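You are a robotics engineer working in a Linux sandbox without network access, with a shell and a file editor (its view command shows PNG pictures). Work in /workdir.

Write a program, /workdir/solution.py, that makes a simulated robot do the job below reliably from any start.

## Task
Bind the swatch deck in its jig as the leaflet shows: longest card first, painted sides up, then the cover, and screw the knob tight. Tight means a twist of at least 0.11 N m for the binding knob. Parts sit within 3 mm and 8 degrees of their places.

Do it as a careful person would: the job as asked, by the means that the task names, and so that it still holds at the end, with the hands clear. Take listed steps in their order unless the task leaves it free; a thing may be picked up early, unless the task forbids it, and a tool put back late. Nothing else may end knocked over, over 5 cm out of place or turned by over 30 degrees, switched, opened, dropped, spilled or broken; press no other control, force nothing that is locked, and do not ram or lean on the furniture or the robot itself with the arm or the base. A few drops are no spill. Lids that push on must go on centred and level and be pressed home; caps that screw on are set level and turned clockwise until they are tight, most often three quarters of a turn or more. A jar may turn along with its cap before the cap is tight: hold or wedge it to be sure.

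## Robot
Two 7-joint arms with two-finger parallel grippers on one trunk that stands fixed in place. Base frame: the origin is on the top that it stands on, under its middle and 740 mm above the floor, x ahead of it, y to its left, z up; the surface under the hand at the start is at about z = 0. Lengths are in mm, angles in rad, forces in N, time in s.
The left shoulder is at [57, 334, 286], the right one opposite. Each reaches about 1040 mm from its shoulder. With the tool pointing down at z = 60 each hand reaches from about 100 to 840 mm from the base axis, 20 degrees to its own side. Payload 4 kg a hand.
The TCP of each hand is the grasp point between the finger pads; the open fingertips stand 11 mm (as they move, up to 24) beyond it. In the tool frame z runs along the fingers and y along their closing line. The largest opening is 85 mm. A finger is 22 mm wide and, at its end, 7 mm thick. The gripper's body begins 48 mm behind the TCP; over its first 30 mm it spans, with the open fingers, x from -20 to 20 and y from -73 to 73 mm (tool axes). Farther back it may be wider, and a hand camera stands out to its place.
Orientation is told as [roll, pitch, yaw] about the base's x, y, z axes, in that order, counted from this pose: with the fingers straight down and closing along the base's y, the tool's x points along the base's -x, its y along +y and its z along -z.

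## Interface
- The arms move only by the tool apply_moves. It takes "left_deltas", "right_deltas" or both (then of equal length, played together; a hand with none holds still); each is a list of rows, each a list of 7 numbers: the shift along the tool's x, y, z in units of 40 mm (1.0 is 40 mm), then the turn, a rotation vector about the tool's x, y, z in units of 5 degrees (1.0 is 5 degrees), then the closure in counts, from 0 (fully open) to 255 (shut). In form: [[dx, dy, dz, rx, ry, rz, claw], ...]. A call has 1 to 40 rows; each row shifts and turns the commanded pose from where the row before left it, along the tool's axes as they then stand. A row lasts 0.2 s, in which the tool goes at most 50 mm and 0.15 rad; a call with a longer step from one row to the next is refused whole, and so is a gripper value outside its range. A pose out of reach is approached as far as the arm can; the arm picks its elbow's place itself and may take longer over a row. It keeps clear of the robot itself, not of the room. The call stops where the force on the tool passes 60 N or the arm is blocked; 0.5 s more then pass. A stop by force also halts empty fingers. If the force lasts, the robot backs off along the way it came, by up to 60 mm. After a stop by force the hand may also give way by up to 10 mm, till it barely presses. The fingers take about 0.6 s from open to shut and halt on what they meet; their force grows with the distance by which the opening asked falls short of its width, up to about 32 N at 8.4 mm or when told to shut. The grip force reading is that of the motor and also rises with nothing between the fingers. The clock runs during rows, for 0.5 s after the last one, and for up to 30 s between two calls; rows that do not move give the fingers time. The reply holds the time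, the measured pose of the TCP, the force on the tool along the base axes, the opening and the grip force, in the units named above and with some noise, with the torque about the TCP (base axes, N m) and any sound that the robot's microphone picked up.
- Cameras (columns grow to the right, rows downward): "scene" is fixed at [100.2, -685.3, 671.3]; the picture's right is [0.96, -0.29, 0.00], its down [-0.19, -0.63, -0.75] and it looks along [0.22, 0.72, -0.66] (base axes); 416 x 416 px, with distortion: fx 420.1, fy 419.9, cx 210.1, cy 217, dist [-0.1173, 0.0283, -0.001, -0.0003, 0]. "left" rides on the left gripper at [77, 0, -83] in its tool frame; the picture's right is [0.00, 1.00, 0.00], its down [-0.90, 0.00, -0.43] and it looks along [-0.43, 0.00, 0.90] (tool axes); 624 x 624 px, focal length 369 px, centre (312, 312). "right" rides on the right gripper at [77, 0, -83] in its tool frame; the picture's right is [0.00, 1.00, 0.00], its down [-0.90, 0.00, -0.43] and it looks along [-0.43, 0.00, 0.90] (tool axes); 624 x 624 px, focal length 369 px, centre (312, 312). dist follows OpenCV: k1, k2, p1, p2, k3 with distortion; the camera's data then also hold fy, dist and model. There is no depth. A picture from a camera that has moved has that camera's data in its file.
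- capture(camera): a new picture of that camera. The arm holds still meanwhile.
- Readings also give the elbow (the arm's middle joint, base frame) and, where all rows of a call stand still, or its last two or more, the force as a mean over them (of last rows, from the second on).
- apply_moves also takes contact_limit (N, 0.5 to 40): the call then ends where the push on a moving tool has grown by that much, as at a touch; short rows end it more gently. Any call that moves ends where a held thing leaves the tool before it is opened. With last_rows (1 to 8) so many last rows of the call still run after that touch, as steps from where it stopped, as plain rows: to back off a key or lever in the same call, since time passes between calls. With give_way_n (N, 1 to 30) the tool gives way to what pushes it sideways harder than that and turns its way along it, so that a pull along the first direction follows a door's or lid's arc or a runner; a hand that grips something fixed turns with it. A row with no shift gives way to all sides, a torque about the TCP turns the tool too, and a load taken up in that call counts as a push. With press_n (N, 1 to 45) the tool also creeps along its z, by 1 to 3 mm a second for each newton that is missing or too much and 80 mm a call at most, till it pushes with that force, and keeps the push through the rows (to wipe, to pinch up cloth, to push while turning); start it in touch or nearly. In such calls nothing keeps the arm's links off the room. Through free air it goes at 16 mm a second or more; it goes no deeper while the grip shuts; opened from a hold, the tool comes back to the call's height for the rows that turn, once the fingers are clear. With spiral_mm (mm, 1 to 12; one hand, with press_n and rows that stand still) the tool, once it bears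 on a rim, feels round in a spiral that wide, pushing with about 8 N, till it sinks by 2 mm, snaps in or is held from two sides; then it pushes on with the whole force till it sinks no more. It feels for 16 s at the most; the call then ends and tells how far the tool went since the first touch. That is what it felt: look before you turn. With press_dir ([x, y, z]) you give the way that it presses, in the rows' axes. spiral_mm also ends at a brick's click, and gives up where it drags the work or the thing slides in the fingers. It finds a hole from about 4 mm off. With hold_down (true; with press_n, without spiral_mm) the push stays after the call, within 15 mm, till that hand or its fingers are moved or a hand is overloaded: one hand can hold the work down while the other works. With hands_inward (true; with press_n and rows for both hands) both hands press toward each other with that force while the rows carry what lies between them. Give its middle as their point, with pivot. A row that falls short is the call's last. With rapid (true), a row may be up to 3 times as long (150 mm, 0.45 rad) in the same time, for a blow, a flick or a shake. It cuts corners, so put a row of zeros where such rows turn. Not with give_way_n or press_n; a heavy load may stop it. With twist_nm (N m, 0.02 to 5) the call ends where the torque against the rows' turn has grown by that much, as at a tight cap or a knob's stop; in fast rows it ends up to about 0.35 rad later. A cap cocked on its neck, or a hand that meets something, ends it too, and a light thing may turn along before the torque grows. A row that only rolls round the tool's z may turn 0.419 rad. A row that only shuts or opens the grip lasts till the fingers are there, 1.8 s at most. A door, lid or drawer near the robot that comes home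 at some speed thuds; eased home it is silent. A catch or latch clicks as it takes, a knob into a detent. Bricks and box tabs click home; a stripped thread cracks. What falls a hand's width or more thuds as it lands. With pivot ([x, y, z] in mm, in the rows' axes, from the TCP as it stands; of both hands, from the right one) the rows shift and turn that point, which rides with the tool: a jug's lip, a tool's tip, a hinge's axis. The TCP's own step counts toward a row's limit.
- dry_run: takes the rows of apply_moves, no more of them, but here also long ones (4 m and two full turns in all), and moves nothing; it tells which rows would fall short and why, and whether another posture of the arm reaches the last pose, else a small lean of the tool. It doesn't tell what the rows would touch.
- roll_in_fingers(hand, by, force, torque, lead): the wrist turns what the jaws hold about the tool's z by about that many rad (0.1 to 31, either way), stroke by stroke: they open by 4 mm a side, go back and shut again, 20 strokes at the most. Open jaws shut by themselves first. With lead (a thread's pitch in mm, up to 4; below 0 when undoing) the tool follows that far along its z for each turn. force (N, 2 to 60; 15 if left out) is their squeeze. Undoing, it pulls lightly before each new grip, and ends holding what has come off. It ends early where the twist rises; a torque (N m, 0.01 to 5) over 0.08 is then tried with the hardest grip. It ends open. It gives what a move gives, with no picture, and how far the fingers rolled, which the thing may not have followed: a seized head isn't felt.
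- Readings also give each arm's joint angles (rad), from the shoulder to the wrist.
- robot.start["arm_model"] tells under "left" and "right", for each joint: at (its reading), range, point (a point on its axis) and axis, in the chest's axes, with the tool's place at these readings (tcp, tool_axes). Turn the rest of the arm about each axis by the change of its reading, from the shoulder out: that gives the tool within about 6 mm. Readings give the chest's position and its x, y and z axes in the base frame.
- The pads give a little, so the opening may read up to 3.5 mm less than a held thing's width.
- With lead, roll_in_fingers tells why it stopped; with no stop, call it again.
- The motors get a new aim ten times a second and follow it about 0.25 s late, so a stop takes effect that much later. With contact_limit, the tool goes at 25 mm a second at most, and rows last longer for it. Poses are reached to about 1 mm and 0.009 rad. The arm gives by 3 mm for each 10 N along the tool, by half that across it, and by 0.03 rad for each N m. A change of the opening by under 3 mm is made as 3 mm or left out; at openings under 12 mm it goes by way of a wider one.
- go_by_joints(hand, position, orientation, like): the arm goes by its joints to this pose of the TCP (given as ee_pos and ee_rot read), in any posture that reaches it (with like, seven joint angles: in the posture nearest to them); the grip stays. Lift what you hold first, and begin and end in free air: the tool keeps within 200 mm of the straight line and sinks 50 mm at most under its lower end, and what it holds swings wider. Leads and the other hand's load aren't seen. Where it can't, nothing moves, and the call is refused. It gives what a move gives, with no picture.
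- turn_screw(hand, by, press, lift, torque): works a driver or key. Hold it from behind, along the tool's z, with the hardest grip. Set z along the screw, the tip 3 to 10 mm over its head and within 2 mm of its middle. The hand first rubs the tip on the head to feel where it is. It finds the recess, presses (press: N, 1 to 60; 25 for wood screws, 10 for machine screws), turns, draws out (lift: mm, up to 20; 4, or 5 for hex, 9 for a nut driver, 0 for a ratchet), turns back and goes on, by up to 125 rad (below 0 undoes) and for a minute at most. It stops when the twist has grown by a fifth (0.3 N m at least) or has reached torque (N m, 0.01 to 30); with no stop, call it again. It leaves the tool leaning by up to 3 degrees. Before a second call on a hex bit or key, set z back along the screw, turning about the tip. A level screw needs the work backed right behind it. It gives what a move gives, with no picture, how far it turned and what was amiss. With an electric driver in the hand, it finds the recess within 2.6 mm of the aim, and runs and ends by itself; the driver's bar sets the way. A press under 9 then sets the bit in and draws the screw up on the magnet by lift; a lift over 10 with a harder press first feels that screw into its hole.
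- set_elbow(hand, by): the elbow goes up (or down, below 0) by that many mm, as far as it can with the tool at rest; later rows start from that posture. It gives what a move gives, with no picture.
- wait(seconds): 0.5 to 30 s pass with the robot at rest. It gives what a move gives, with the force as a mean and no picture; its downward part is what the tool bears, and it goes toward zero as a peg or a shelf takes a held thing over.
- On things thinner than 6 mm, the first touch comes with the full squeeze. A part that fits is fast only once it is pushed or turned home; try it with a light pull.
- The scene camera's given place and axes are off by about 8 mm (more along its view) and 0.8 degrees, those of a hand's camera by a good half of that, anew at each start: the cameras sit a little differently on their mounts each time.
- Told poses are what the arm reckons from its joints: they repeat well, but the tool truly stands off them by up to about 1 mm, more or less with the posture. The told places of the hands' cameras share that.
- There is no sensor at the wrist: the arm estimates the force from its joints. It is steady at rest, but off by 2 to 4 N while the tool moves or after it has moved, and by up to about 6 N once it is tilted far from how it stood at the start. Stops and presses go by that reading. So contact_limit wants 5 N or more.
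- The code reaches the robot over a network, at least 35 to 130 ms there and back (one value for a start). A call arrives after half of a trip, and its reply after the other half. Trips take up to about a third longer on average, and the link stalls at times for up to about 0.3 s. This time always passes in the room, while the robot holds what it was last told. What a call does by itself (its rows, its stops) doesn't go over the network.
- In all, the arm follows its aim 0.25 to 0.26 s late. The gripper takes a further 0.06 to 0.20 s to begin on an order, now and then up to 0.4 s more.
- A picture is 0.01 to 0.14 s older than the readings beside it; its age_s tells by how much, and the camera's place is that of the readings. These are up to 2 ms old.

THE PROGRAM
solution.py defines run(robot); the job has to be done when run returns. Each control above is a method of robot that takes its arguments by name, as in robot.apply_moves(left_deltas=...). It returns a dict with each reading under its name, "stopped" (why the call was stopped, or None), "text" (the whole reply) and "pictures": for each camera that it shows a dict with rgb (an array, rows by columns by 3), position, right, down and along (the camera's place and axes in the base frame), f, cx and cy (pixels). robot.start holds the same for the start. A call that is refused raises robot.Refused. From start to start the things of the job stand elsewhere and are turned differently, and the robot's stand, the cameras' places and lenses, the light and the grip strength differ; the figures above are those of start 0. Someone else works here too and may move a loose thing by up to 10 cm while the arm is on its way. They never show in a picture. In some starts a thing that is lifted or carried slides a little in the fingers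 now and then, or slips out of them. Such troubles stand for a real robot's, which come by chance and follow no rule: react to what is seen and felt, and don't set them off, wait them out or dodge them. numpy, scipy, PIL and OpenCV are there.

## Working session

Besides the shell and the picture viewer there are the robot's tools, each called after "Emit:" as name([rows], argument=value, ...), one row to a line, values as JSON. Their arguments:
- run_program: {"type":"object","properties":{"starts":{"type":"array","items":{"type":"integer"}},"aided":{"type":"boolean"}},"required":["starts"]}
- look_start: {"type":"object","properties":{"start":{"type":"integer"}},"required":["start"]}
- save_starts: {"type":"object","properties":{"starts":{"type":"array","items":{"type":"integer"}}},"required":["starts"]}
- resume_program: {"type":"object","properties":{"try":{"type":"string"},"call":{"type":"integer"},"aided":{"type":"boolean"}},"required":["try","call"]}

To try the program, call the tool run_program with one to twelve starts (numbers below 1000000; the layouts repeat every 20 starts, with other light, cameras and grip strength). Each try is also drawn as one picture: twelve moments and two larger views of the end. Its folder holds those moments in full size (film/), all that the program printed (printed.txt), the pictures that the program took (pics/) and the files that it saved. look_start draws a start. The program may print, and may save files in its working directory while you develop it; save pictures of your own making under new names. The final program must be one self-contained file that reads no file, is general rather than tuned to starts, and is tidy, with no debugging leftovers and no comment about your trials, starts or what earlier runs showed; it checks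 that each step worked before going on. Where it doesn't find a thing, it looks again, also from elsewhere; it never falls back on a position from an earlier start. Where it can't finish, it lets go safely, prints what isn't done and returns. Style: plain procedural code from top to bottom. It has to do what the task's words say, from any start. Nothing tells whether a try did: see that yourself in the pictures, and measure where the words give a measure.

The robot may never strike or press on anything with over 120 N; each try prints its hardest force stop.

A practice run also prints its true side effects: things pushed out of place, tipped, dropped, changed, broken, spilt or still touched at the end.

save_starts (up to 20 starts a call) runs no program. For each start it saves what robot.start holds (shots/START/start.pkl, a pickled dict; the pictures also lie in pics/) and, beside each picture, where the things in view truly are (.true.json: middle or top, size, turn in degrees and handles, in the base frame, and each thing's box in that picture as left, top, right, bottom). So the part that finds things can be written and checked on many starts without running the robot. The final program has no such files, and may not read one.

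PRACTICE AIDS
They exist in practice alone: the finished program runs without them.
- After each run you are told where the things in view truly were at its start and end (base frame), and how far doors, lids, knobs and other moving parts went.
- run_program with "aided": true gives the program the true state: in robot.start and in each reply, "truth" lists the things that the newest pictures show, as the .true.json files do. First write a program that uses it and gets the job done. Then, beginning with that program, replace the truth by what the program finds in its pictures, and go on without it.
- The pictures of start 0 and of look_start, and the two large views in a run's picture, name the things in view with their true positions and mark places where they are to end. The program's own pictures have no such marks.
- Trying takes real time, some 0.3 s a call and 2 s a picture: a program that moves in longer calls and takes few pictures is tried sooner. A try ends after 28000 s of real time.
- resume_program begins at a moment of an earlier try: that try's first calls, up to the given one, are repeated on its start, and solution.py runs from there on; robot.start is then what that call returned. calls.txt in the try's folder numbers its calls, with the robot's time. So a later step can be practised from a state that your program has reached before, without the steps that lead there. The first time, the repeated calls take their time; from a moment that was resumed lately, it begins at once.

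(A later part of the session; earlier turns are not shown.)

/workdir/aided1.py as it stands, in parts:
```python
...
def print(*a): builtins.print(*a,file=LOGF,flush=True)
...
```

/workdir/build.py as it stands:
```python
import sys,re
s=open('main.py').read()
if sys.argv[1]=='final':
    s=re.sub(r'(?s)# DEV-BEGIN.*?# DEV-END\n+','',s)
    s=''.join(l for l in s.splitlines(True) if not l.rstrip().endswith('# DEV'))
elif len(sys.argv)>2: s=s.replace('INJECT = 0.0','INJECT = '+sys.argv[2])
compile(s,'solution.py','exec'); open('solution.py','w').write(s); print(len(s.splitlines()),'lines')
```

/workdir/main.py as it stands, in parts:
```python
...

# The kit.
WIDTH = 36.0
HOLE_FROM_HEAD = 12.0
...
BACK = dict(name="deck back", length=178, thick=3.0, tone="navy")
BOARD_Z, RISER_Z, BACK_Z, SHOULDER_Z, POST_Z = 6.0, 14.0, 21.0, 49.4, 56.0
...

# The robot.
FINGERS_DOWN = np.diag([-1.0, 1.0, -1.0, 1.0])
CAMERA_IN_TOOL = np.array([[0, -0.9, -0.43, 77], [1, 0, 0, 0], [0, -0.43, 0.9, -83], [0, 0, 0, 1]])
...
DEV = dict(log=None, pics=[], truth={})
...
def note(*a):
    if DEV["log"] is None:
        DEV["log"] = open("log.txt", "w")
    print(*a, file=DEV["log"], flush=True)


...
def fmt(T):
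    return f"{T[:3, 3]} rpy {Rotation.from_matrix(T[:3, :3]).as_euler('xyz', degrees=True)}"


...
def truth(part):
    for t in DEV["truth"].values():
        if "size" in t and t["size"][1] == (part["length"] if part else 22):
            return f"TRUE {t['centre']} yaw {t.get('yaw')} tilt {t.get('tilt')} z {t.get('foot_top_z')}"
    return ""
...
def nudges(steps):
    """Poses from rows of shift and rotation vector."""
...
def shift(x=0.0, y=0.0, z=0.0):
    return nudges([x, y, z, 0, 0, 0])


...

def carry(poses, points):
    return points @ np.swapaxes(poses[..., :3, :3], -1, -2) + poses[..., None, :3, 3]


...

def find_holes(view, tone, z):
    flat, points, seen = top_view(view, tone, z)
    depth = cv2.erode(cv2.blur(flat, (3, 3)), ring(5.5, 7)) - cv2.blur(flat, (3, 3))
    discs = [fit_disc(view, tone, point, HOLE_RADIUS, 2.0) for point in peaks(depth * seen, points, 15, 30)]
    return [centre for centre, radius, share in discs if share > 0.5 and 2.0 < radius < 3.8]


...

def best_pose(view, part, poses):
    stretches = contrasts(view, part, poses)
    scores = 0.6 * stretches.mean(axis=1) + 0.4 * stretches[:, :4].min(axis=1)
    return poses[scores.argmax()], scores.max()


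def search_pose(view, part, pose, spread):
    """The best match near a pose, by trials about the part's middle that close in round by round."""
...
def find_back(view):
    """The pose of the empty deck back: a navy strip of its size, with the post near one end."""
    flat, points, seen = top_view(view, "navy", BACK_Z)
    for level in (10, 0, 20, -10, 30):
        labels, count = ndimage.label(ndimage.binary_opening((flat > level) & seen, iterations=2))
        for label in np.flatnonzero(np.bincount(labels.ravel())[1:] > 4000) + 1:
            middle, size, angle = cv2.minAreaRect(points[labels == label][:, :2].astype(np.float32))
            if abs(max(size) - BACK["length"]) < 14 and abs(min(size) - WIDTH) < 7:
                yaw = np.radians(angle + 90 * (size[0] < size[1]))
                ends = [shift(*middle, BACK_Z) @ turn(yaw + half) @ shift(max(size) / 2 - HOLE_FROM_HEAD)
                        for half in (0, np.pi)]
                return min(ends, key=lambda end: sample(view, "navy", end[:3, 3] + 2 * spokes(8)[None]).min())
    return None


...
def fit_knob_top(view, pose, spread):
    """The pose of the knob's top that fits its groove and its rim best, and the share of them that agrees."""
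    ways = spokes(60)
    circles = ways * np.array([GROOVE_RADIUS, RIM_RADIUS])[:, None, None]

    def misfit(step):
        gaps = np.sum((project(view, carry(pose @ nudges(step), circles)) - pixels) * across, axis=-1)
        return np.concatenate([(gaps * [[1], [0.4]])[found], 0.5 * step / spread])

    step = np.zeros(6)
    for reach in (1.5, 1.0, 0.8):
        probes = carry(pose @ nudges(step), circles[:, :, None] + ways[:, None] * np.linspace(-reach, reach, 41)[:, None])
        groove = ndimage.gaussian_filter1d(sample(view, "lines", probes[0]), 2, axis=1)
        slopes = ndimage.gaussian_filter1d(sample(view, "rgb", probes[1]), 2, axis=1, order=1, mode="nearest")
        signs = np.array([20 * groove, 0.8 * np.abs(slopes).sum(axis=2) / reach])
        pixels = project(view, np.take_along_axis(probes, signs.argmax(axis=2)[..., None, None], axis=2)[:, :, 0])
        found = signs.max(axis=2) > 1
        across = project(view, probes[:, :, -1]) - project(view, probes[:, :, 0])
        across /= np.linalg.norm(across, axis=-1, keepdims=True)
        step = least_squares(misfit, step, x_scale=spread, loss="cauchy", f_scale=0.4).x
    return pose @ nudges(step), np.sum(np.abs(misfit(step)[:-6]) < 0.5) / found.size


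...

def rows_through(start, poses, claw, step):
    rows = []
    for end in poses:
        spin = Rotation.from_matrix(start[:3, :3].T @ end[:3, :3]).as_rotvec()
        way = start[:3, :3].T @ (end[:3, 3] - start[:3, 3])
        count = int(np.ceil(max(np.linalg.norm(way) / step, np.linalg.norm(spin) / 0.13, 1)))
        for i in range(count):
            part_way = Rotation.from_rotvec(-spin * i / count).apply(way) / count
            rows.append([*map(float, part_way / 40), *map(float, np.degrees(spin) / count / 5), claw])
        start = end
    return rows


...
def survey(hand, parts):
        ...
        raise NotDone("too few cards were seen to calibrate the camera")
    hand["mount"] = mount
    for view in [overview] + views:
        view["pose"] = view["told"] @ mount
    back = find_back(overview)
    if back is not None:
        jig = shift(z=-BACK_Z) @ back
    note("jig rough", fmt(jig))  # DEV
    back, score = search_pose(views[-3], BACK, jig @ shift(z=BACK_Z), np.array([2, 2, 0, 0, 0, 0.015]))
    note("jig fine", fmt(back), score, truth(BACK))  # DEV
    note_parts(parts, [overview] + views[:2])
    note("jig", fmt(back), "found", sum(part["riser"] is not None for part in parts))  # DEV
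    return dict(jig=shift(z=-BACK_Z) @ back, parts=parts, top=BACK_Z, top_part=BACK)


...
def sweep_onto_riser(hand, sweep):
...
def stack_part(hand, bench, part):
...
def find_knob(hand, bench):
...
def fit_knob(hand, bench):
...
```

```bash
cd /workdir && sed -n 700,1076p main.py
```

```text
    best, best_share = None, 0.5
    for slack in (0.2, 1, 3):
        rough, score = search_pose(view, part, tool @ held, np.array([1.5 * slack, 0.6, 2.5 * slack, 0.02, 0.06 * slack, 0.005]))
        pose, share = fit_outline(view, part, rough, np.array([2, 2, 2, 0.05, 0.05, 0.03]), pads_along(held))
        note("held", slack, fmt(pose), "change", fmt(np.linalg.inv(tool @ held) @ pose), "score %.2f share %.2f" % (score, share), truth(part))  # DEV
        if score > 0.6 and share > best_share:
            best, best_share = np.linalg.inv(tool) @ pose, share
            if share > 0.65:
                break
    return best


def look_for(hand, bench, part):
    """Looks over the board until the part is found, and measures from two sides how it lies."""
    for spots in VIEWPOINTS:
        views = look_over(hand, bench["jig"], spots)
        note_parts(bench["parts"], views)
        if part["face"] is None:
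            continue
        rough, _ = max((find_face(view, part, z) for view in views for z in (12, 40)), key=lambda fit: fit[1])
        x, y, _ = (np.linalg.inv(bench["jig"]) @ rough @ middle_of(part))[:3, 3]
        views = [look_from(hand, bench["jig"] @ shift(min(x + 25, 10), y + side, 220), lean=0.35) for side in (-50, 50)]
        guesses = [find_face(view, part, z)[0] @ about_middle(part, turn(lean=lean))
                   for view in views for z, lean in ((10, 0), (20, 0), (40, -0.2), (50, -0.15))]
        pose, match = max((fit_face(views, part, guess) for guess in guesses), key=lambda fit: fit[1])
        note("LOST found", fmt(rough @ middle_of(part)), "->", fmt(pose @ middle_of(part) @ shift(z=-part["thick"] / 2)), "share %.2f" % match, truth(part))  # DEV
        if match > 0.7:
            return pose
    raise NotDone(f"the {part['name']} was not found")


def plan_sweep(hand, bench, part, place):
    """Openings and poses of the tool that bring a leaning part up onto the nearest riser, or None.

    One finger stands beyond the riser, while the other comes in against the part's low edge."""
    risers = [other["riser"] for other in bench["parts"] if other["riser"] is not None]
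    riser = min(risers, key=lambda riser: abs((np.linalg.inv(riser) @ place @ middle_of(part))[1, 3]))
    for aside in np.array([0, -1, 1, -2, 2, -3, 3]) * part["length"] / 9:
        x, y, _ = (np.linalg.inv(riser) @ place @ middle_of(part) @ shift(aside))[:3, 3]
        if abs(y) > 35 or np.sign(y) * place[2, 1] > -0.1:
            continue
        for lean in LEANS:
            sweep = [(opening, riser @ shift(x, np.sign(y) * (opening - WIDTH - 3) / 2, BOARD_Z + 0.5 - riser[2, 3])
                      @ finger_pose(lean) @ shift(z=TIP - tip_reach(opening)))
                     for opening in np.arange(WIDTH + abs(y) + 6, WIDTH, -4)]
            opening, start = sweep[0]
            if clearance(bench, start, opening) > 0 and reachable(hand, *route(hand, start)):
                note("SHOVE across %.1f" % y, "tilt %.1f" % np.degrees(tilt_of(place)), "aside %.0f" % aside)  # DEV
                return sweep
    return None


def sweep_onto_riser(hand, sweep):
    opening, start = sweep[0]
    hand["claw"] = claw_for(opening)
    if travel(hand, shift(z=25) @ start) and lower(hand, start):
        for opening, pose in sweep[1:]:
            hand["claw"] = claw_for(opening)
            if not move(hand, pose, contact_limit=10):
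                break
        move(hand, shift(z=3) @ hand["aim"])
        note("swept", opening, hand["reading"]["right_gripper_width"], hand["reading"]["right_wrist_force"])  # DEV
        set_fingers(hand, WIDTH - 4 if opening < WIDTH + 5 else opening)
        set_fingers(hand, opening + 6)
    rise(hand)


def pick_part(hand, bench, part):
    """Takes a part by its long edges; gives its pose in the tool's frame, or None."""
    on_riser = part["place"] is not None
    place = part["place"] if on_riser else look_for(hand, bench, part)
    part["place"] = None
    grasp = plan_grasp(hand, bench, part, place)
    if grasp is None:
        sweep = plan_sweep(hand, bench, part, place)
        if sweep is None:
            raise NotDone(f"the {part['name']} lies where the fingers cannot get hold of it")
        sweep_onto_riser(hand, sweep)
        return None
    hand["claw"] = claw_for(50)
    travel(hand, shift(z=60) @ place @ grasp)
    if on_riser:
        place = see_lying(look(hand), part, place)
    hand["claw"] = claw_for(WIDTH + 7)
    if place is None or not move(hand, shift(z=50) @ place @ grasp, shift(z=18) @ place @ grasp):
        return None
    lower(hand, place @ grasp, step=4)
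    held = np.linalg.inv(tool_pose(hand["reading"])) @ place
    if held[2, 3] < np.linalg.inv(grasp)[2, 3] + 3.5:
        set_fingers(hand, 0)
        note("grip", hand["reading"]["right_gripper_width"], hand["reading"]["right_grasp_force"], "short by %.1f" % (held[2, 3] - np.linalg.inv(grasp)[2, 3]))  # DEV
        if holds(hand, WIDTH):
            hand["gripped_at"] = hand["aim"]
            rise(hand)
            return held
        move(hand, shift(z=5) @ hand["aim"])
    rise(hand)
    return None


def over_post(bench, part, held, z):
    """The tool's pose that has the held part level on the post's axis, its underside at z."""
    return bench["jig"] @ shift(z=z + part["thick"]) @ np.linalg.inv(held)


def headroom(part, held):
    """How far over a surface the held part's underside must stay, for the fingertips to keep clear of it."""
    corners = np.array([(x, y, TIP) for x in (-HALF_FINGER, HALF_FINGER) for y in (-WIDTH / 2, WIDTH / 2)])
    return max(0.3 - carry(np.linalg.inv(held), corners)[:, 2].min() - part["thick"], 1)


def pass_shoulder(hand, bench, part, held):
    """Centres the held part on the post's thread, and takes it down the shank if the fingers have room."""
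    for _ in range(5):
        off = bench["jig"][:2, 3] - (tool_pose(hand["reading"]) @ held)[:2, 3]
        note("off", off)  # DEV
        if np.linalg.norm(off) < 0.35:
            break
        # The arm ignores steps under a millimetre, so each correction goes by way of a small lift.
        corrected = shift(*0.6 * off) @ hand["aim"]
        move(hand, shift(z=2) @ corrected, corrected)
    lowest = bench["top"] + headroom(part, held)
    if lowest < SHOULDER_Z - 4:
        for _ in range(2):
            if lower(hand, shift(z=lowest + part["thick"] - (hand["aim"] @ held)[2, 3]) @ hand["aim"], step=4):
                break


def thread_part(hand, bench, part, held):
    """Lowers the held part over the post and lets it go. If it stays in the hand, gives its pose there."""
    for _ in range(3):
        travel(hand, over_post(bench, part, held, POST_Z + 16))
        seen = see_held(hand, part, held)
        if seen is None:
            return held if holds(hand, WIDTH) else None
        held = seen
        if not -0.15 < np.arcsin(held[0, 2]) < 0.55 or pads_along(held) > -35:
            return held
        if not move(hand, over_post(bench, part, held, POST_Z + 12), over_post(bench, part, held, POST_Z + 4)):
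            continue
        lower(hand, over_post(bench, part, held, max(POST_Z - 5, bench["top"] + headroom(part, held))), step=2)
        seen = see_held(hand, part, held)
        if seen is None:
            return held if holds(hand, WIDTH) else None
        held = seen
        hole = tool_pose(hand["reading"]) @ held
        note("hole - post", (np.linalg.inv(bench["jig"]) @ hole)[:3, 3], "force", hand["reading"]["right_wrist_force"], "lowest %.1f" % (bench["top"] + headroom(part, held)))  # DEV
        if hole[2, 3] - part["thick"] < POST_Z - 1.5 and apart(hole, bench["jig"]) < 2:
            pass_shoulder(hand, bench, part, held)
            set_fingers(hand, 42)
            return None
        note("MISS")  # DEV
    return held


def put_back(hand, part, held):
    """Lays the held part on its riser again, for a fresh grip."""
    note("PUT BACK")  # DEV
    above = max(0.5, headroom(part, held) + BOARD_Z + 1 - RISER_Z)
    lay_down(hand, part["riser"] @ shift(z=above) @ np.linalg.inv(held))
    part["place"] = part["riser"]


def rests_at(hand, bench, part):
    """The height at which the part sits on the post: on the stack, or on the post's shoulder. Else None."""
    near = np.linspace(-1.2, 1.2, 5)
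    play = nudges(grid(near, near, [0], [0], [0], np.radians(np.arange(-4, 4.1, 0.4))))
    slope = np.arcsin((SHOULDER_Z - bench["top"]) / (part["length"] - HOLE_FROM_HEAD))
    lying = bench["jig"] @ shift(z=bench["top"] + part["thick"]) @ play
    hanging = bench["jig"] @ shift(z=SHOULDER_Z + part["thick"]) @ play @ turn(lean=-slope)
    hand["claw"] = claw_for(50)
    for back, height in ((0, 60), (-20, 90)):
        travel(hand, bench["jig"] @ shift(back, 0, bench["top"] + height) @ grasp_on(part, 0, 8))
        view = look(hand)
        lies, hangs = (best_pose(view, part, poses)[1] for poses in (lying, hanging))
        note("stacked", "%.1f %.2f %.1f %.2f" % (bench["top"], lies, SHOULDER_Z, hangs), truth(part))  # DEV
        if max(lies, hangs) > 0.68:
            return bench["top"] if lies > hangs + 0.07 else SHOULDER_Z
    return None


def squeeze_stack(hand, bench, along, depth):
    """Closes the fingers on the sides of the stack, which lines up the parts that they reach."""
    squeeze = bench["jig"] @ shift(along, 0, max(bench["top"] - depth, BACK_Z - 1.5)) @ finger_pose(0)
    hand["claw"] = claw_for(50)
    if travel(hand, shift(z=POST_Z + 5 - BACK_Z) @ squeeze) and lower(hand, squeeze, step=5):
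        set_fingers(hand, WIDTH - 4)
        note("squeeze", along, hand["reading"]["right_gripper_width"], hand["reading"]["right_grasp_force"], hand["reading"]["right_wrist_force"])  # DEV
        set_fingers(hand, 50)
    rise(hand)


def lies_on_stack(hand, bench, part):
    """Whether the part is on the post and flat on the stack. One that hangs on the shoulder is centred, and drops."""
    height = rests_at(hand, bench, part)
    for _ in range(3):
        if height == SHOULDER_Z:
            note("PRESS")  # DEV
            squeeze_stack(hand, bench, along=-3, depth=10)
            height = rests_at(hand, bench, part)
    return height == bench["top"]


def stack_part(hand, bench, part):
    mark(hand, bench, part["name"])  # DEV
    for _ in range(8):
        held = pick_part(hand, bench, part)
        if held is None:
            continue
        inject(hand, part, over_post(bench, part, held, POST_Z + 16))  # DEV
        held = thread_part(hand, bench, part, held)
        if held is not None:
            put_back(hand, part, held)
            measure_post(hand, bench)
            continue
        set_fingers(hand, 42)
        rise(hand)
        if lies_on_stack(hand, bench, part):
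            bench.update(top=bench["top"] + part["thick"], top_part=part)
            return
    raise NotDone(f"the {part['name']} is not on the post")


# The knob

def on_open_board(view, bench, spot):
    """Whether a spot lies short of the leaflet, and the line of sight to it misses the deck."""
    sight = np.array([on_plane(view, project(view, spot), z) for z in (spot[2], POST_Z)])
    x, y, _ = carry(np.linalg.inv(bench["jig"]), sight).T
    return x[0] < LEAFLET_X and not np.any((np.abs(x + 78) < 100) & (np.abs(y) < 27))


def find_knob(hand, bench):
    hand["claw"] = 0
    for x, y, yaw in ((0, 0, 0), (40, 40, -90), (10, -80, 0), (10, 80, 0), (-90, -60, 0), (-90, 60, 0), (40, -80, -90),
                      (-50, -220, 0), (-50, 200, 0)):
        view = look_from(hand, bench["jig"] @ shift(x, y, 230) @ turn(np.radians(yaw)))
        place = find_knob_top(view, BOARD_Z + KNOB_HEIGHT, 0.002, lambda spot: on_open_board(view, bench, spot), 0.7)
        if place is not None:
            return place_of(place)
    raise NotDone("the knob was not found")


def see_knob(hand, place, play=0.002):
    """The pose of the knob's top, if a new picture shows it near this place."""
    return find_knob_top(look(hand), place[2, 3], play, lambda spot: apart(shift(*spot), place) < 10, 0.55)


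def pick_knob(hand, bench, place):
    """Takes the knob by its knurl from above; tells whether it is in the hand."""
    grasps = [turn(yaw) @ KNOB_GRASP for yaw in np.radians([0, -15, 15, -30, 30, -45, 45, -60, 60, -75, -90, -105])]
    grasp = max(grasps, key=lambda grasp: min(clearance(bench, place @ grasp, 34), 5))
    hand["claw"] = claw_for(60)
    travel(hand, shift(z=60) @ place @ grasp)
    place = see_knob(hand, place)
    if place is None:
        return False
    grasp = place_of(place) @ grasp
    note("knob grasp", fmt(grasp @ FINGERS_DOWN), "clearance", clearance(bench, grasp, 34))  # DEV
    set_fingers(hand, 34)
    if move(hand, shift(z=50) @ grasp):
        lower(hand, grasp, step=5)
        if hand["aim"][2, 3] < grasp[2, 3] + 3:
            set_fingers(hand, 0)
            hand["gripped_at"] = hand["aim"]
            note("grip", hand["reading"]["right_gripper_width"])  # DEV
            if not holds(hand, KNOB_WIDTH):
                set_fingers(hand, 34)
    rise(hand)
    return holds(hand, KNOB_WIDTH)


def roll(hand, turns):
    """Rolls the knob in the fingers; gives the turns made and whether the twist rose to tight.

    Undoing goes without a lead, since the pull that comes with one would lift the whole deck."""
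    lead = dict(lead=THREAD_PITCH) if turns > 0 else {}
    reading = hand["robot"].roll_in_fingers(hand="right", by=2 * np.pi * turns, force=25, torque=TIGHT_NM, **lead)
    hand.update(reading=reading, aim=tool_pose(reading), claw=claw_for(reading["right_gripper_width"]))
    note("roll", reading["fingers rolled"], reading["strokes"], reading["stopped"], fmt(hand["aim"] @ FINGERS_DOWN), reading["right_wrist_force"], reading["right_gripper_width"])  # DEV
    return abs(reading["fingers rolled"]) / (2 * np.pi), "torque asked for" in (reading["stopped"] or "")


def seat_knob(hand, bench):
    """Sets the held knob on the post, if it sits straight and centred in the fingers."""
    seat = bench["jig"] @ shift(z=POST_Z + KNOB_HEIGHT)
    travel(hand, shift(z=14) @ seat @ KNOB_GRASP)
    top = see_knob(hand, shift(z=14) @ seat, play=0.1)
    if top is None or not holds(hand, KNOB_WIDTH):
        return False
    held = np.linalg.inv(tool_pose(hand["reading"])) @ top
    note("knob held", fmt(KNOB_GRASP @ held))  # DEV
    if abs(held[0, 3]) > 2.2 or tilt_of(top) > 0.1:
        return False
    seat = seat @ KNOB_GRASP @ shift(-held[0, 3] / 2, 0, KNOB_GRASP[2, 3] - held[2, 3])
    move(hand, shift(z=6) @ seat)
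    touched = not move(hand, shift(z=-7) @ seat, step=1.5, contact_limit=6)
    note("seat", hand["aim"][2, 3] - seat[2, 3], touched)  # DEV
    return touched and holds(hand, KNOB_WIDTH)


def screw_knob(hand, bench):
    """Turns the seated knob until it is tight after the thread's full length, and tells whether it is."""
    turned = 0
    for _ in range(10):
        made, tight = roll(hand, 2)
        turned += made
        if tight and turned > LEAST_TURNS:
            return roll(hand, 0.5)[1] or roll(hand, 0.5)[1]
        if tight:
            # It binds early: ease it off, and centre the parts under it.
            note("UNDO")  # DEV
            turned -= roll(hand, -1)[0]
            grip = place_of(hand["aim"]) @ FINGERS_DOWN
            squeeze_stack(hand, bench, along=-3, depth=10)
            hand["claw"] = claw_for(34)
            travel(hand, grip)
    return False


def knob_is_home(hand, bench):
    """Whether a picture shows the knob on the post and down on the cover."""
    home = bench["jig"] @ shift(z=bench["top"] + KNOB_HEIGHT)
    for yaw in (0, -1.0, 1.0):
        travel(hand, shift(z=50) @ home @ turn(yaw) @ KNOB_GRASP)
        top = see_knob(hand, home)
        if top is not None and abs(top[2, 3] - home[2, 3]) < 2.2:
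            return True
    return False


def fit_knob(hand, bench):
    mark(hand, bench, "knob")  # DEV
    for _ in range(6):
        if not pick_knob(hand, bench, find_knob(hand, bench)):
            continue
        inject(hand, None, bench["jig"] @ shift(z=POST_Z + KNOB_HEIGHT + 14) @ KNOB_GRASP)  # DEV
        if not seat_knob(hand, bench):
            if holds(hand, KNOB_WIDTH):
                lay_down(hand, hand["gripped_at"])
            measure_post(hand, bench)
            continue
        tight = screw_knob(hand, bench)
        squeeze_stack(hand, bench, along=-44, depth=30)
        if tight and knob_is_home(hand, bench):
            return
    raise NotDone("the knob could not be screwed on")


def bind_deck(hand, left_to_do):
    """Does the steps in their order, and strikes each off the list."""
    parts = [dict(part, riser=None, place=None, face=None) for part in CARDS + [COVER]]
    bench = survey(hand, parts)
    measure_post(hand, bench)
    for part in parts:
        stack_part(hand, bench, part)
        left_to_do.remove(part["name"])
    note("===== square"); DEV["tag"] = "square"  # DEV
    squeeze_stack(hand, bench, along=-44, depth=30)
    measure_post(hand, bench)
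    fit_knob(hand, bench)
    left_to_do.remove("knob")
    look_from(hand, bench["jig"] @ shift(-40, 0, 220))  # DEV


def run(robot):
    hand = dict(robot=robot, reading=robot.start, aim=tool_pose(robot.start), claw=0, mount=np.eye(4), gripped_at=None)
    left_to_do = [part["name"] for part in CARDS + [COVER]] + ["knob"]
    try:
        make_room(hand)
        bind_deck(hand, left_to_do)
        print("The deck is bound and the knob is tight.")
    except (NotDone, robot.Refused) as trouble:
        print(f"Not done: {trouble}. Not fitted: {', '.join(left_to_do) or 'nothing'}.")
        if hand["claw"] == claw_for(0) and hand["gripped_at"] is not None and not holds(hand, 0):
            lay_down(hand, hand["gripped_at"])
    move(hand, shift(z=max(0, 200 - hand["aim"][2, 3])) @ hand["aim"])
```

```bash
cd /workdir && python3 build.py final && awk 'length > 120 {print FILENAME": "FNR": "length}' solution.py; python3 -m pyflakes solution.py 2>&1 | head; python3 - <<'E'
import re,ast
s=open('solution.py').read()
t=ast.parse(s)
names=[]
for n in t.body:
    if isinstance(n,ast.FunctionDef): names.append(n.name)
    elif isinstance(n,ast.Assign):
        for x in ast.walk(n.targets[0]):
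            if isinstance(x,ast.Name): names.append(x.id)
for n in names:
    c=len(re.findall(r'\b'+n+r'\b',s))
    if c<2: print('unused',n)
# unused locals
for f in t.body:
    if isinstance(f,ast.FunctionDef):
        st=set();ld=set()
        for x in ast.walk(f):
            if isinstance(x,ast.Name):
                (st if isinstance(x.ctx,ast.Store) else ld).add(x.id)
        args={a.arg for a in f.args.args}
        u=(st|args)-ld-{'_'}
        if u: print(f.name,u)
        if not ast.get_docstring(f): print('  nodoc',f.name, f.end_lineno-f.lineno)
E
grep -nE "note\(|mark\(|inject|truth|DEV|pickle" solution.py; cat rep.py; cat hung.py; cat st.py
```

```text
986 lines
solution.py: 370: 122
solution.py: 636: 129
python3.13: No module named pyflakes
unused run
  nodoc shift 1
  nodoc turn 1
  nodoc carry 1
  nodoc place_of 1
  nodoc middle_of 1
  nodoc tilt_of 1
  nodoc apart 1
  nodoc grid 1
  nodoc project 2
  nodoc on_plane 3
  nodoc ring 3
  nodoc spokes 2
  nodoc find_holes 4
  nodoc best_pose 3
find_back {'count'}
  nodoc tool_pose 3
  nodoc rows_through 10
  nodoc reachable 2
  nodoc travel 1
  nodoc rise 1
  nodoc claw_for 1
  nodoc set_fingers 2
  nodoc holds 1
  nodoc look 2
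survey {'score'}
  nodoc sweep_onto_riser 11
  nodoc stack_part 15
  nodoc find_knob 8
  nodoc fit_knob 13
  nodoc run 11
import sys,glob,re
for r in sorted(glob.glob('runs/%s_start*'%sys.argv[1])):
    tag='';out=[]
    for l in open(r+'/log.txt'):
        if l.startswith('====='): tag=l[6:].strip()[:6]
        elif 'left the tool' in l: out.append(tag+':SLIP'+re.search(r'\[.*?\]',l).group(0))
        elif 'blocked' in l: out.append(tag+':BLOCKED')
        elif 'MOVE' in l and l.rstrip().endswith('None'): out.append(tag+':short')
        elif re.match('MISS|PUT|PRESS|NOT|LOST|SHOVE|UNDO',l): out.append(tag+':'+l.split()[0])
        elif l.startswith('held'):
            c=[float(x) for x in re.findall(r'-?\d+\.\d*',l.split('change')[1])[:6]]
            if abs(c[2])>1.5 or abs(c[4])>2 or abs(c[0])>2: out.append(tag+':slide(x%.1f z%.1f p%.0f)'%(c[0],c[2],c[4]))
    print(r[5:],open(r+'/printed.txt').read().strip()[-60:],'|',' '.join(out))
import sys,glob,re,numpy as np
f=lambda s:[float(x) for x in re.findall(r'-?\d+\.\d*',s)]
for r in sorted(sum((glob.glob('runs/%s_start*'%a) for a in sys.argv[1:]),[])):
    txt=open(r+'/log.txt').read().split('===== ')[1:]
    H=[]
    for t in txt:
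        m=re.search(r'hole - post (.*?) force (.*?) lowest (\S+)',t)
        if not m: continue
        h=f(m[1]); H.append(h[:2])
        after=t[m.end():].split('stacked')[0]
        stops=[(f(l.split('err')[0])[2]+f(l.split('err')[1])[2]*-1,f(l.split('err')[1])[2],l.split('] [')[-1].split(']')[0]) for l in after.splitlines() if 'MOVE' in l]
        if 'PRESS' in t or stops: print('   ',t[:5],'hole',h,'lowest',m[3],'stops',[(s[1],s[2]) for s in stops],'PRESS x',t.count('PRESS'))
    print(r[5:],'mean',np.mean(H,0).round(2),'std',np.std(H,0).round(2))
import sys,glob,re,numpy as np
f=lambda s:[float(x) for x in re.findall(r'-?\d+\.\d*',s)]
S=[];K=[];P=[];Hs=[];Ly=[]
for r in sorted(sum((glob.glob('runs/%s_start*'%a) for a in sys.argv[1:]),[])):
    tag=''
    for l in open(r+'/log.txt'):
        if l.startswith('====='): tag=l[6:11]
        elif l.startswith('stacked'):
            v=f(l.split('TRUE')[0].replace('float32','').replace('float64','')); S.append((v[1],v[3],tag,r[5:]))
        elif l.startswith('disc'): K.append((f(l.split('share')[1])[:2],f(l)[2],r[5:]))
        elif l.startswith('post'): P.append((f(l.split(' r ')[1])[:2],r[5:]))
        elif l.startswith('held'): Hs.append((f(l.split('score')[1])[:2],f(l)[0],tag,r[5:]))
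        elif l.startswith('lying'): Ly.append((f(l.split('score')[1])[:2],tag,r[5:]))
print('stack lowest best',[(round(max(s[:2]),2),)+s[2:] for s in sorted(S,key=lambda s:max(s[:2]))[:5]])
print('stack least margin',[(round(s[0],2),round(s[1],2))+s[2:] for s in sorted(S,key=lambda s:abs(s[0]-s[1]))[:6]])
print('knob lowest',sorted(K)[:6])
print('post lowest share',sorted(P,key=lambda p:p[0][1])[:4],'r',min(p[0][0] for p in P),max(p[0][0] for p in P))
print('held lowest score',sorted(Hs)[:4]); print('held lowest share',sorted(Hs,key=lambda h:h[0][1])[:4])
print('lying lowest',sorted(Ly)[:3],sorted(Ly,key=lambda h:h[0][1])[:3])
```

```bash
cd /workdir && python3 - <<'E'
s=open('main.py').read()
def rep(a,b,n=1):
    global s
    assert s.count(a)==n,(a,s.count(a))
    s=s.replace(a,b)
rep('''        probes = carry(pose @ nudges(step), circles[:, :, None] + ways[:, None] * np.linspace(-reach, reach, 41)[:, None])
''','''        offsets = ways[:, None] * np.linspace(-reach, reach, 41)[:, None]
        probes = carry(pose @ nudges(step), circles[:, :, None] + offsets)
''')
rep('''        rough, score = search_pose(view, part, tool @ held, np.array([1.5 * slack, 0.6, 2.5 * slack, 0.02, 0.06 * slack, 0.005]))
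''','''        spread = np.array([1.5 * slack, 0.6, 2.5 * slack, 0.02, 0.06 * slack, 0.005])
        rough, score = search_pose(view, part, tool @ held, spread)
''')
rep('labels, count = ndimage.label(','labels, _ = ndimage.label(')
rep('''    back, score = search_pose(views[-3], BACK, jig @ shift(z=BACK_Z), np.array([2, 2, 0, 0, 0, 0.015]))
    note("jig fine", fmt(back), score, truth(BACK))  # DEV
''','''    back, _ = search_pose(views[-3], BACK, jig @ shift(z=BACK_Z), np.array([2, 2, 0, 0, 0, 0.015]))
    note("jig fine", fmt(back), _, truth(BACK))  # DEV
''')
rep('''def carry(poses, points):
''','''def carry(poses, points):
    """Points given in the frame of each pose, in the frame that holds the poses."""
''')
rep('''def find_holes(view, tone, z):
''','''def find_holes(view, tone, z):
    """The centres of the punched holes in faces of this tone that lie at this height."""
''')
rep('''def best_pose(view, part, poses):
''','''def best_pose(view, part, poses):
    """The one of these poses at which the part's outline shows best, and its score."""
''')
rep('''def rows_through(start, poses, claw, step):
''','''def rows_through(start, poses, claw, step):
    """Rows for apply_moves that go straight from pose to pose, by at most `step` each."""
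''')
rep('''def sweep_onto_riser(hand, sweep):
''','''def sweep_onto_riser(hand, sweep):
    """Carries out a planned sweep; the part is to be looked for again afterwards."""
''')
rep('''def stack_part(hand, bench, part):
''','''def stack_part(hand, bench, part):
    """Puts one part on the post, and tries again until a picture shows it lying there."""
''')
rep('''def find_knob(hand, bench):
''','''def find_knob(hand, bench):
    """The place of the knob's top, from the first of several viewpoints that shows it."""
''')
rep('''def fit_knob(hand, bench):
''','''def fit_knob(hand, bench):
    """Fetches the knob, screws it tight and squares the deck, and tries again until it is seen home."""
''')
rep('''# The kit.
''','''# The kit: sizes, heights over the table, and the twist asked of the knob.
''')
rep('''# The robot.
''','''# The robot: the hand's geometry, and how it travels and looks (viewpoints are in the jig's frame).
''')
open('main.py','w').write(s)
E
python3 build.py final && awk 'length > 120 {print FILENAME": "FNR": "length}' solution.py; python3 build.py dev; cp main.py main_v9.py
```

```text
996 lines
1086 lines
```

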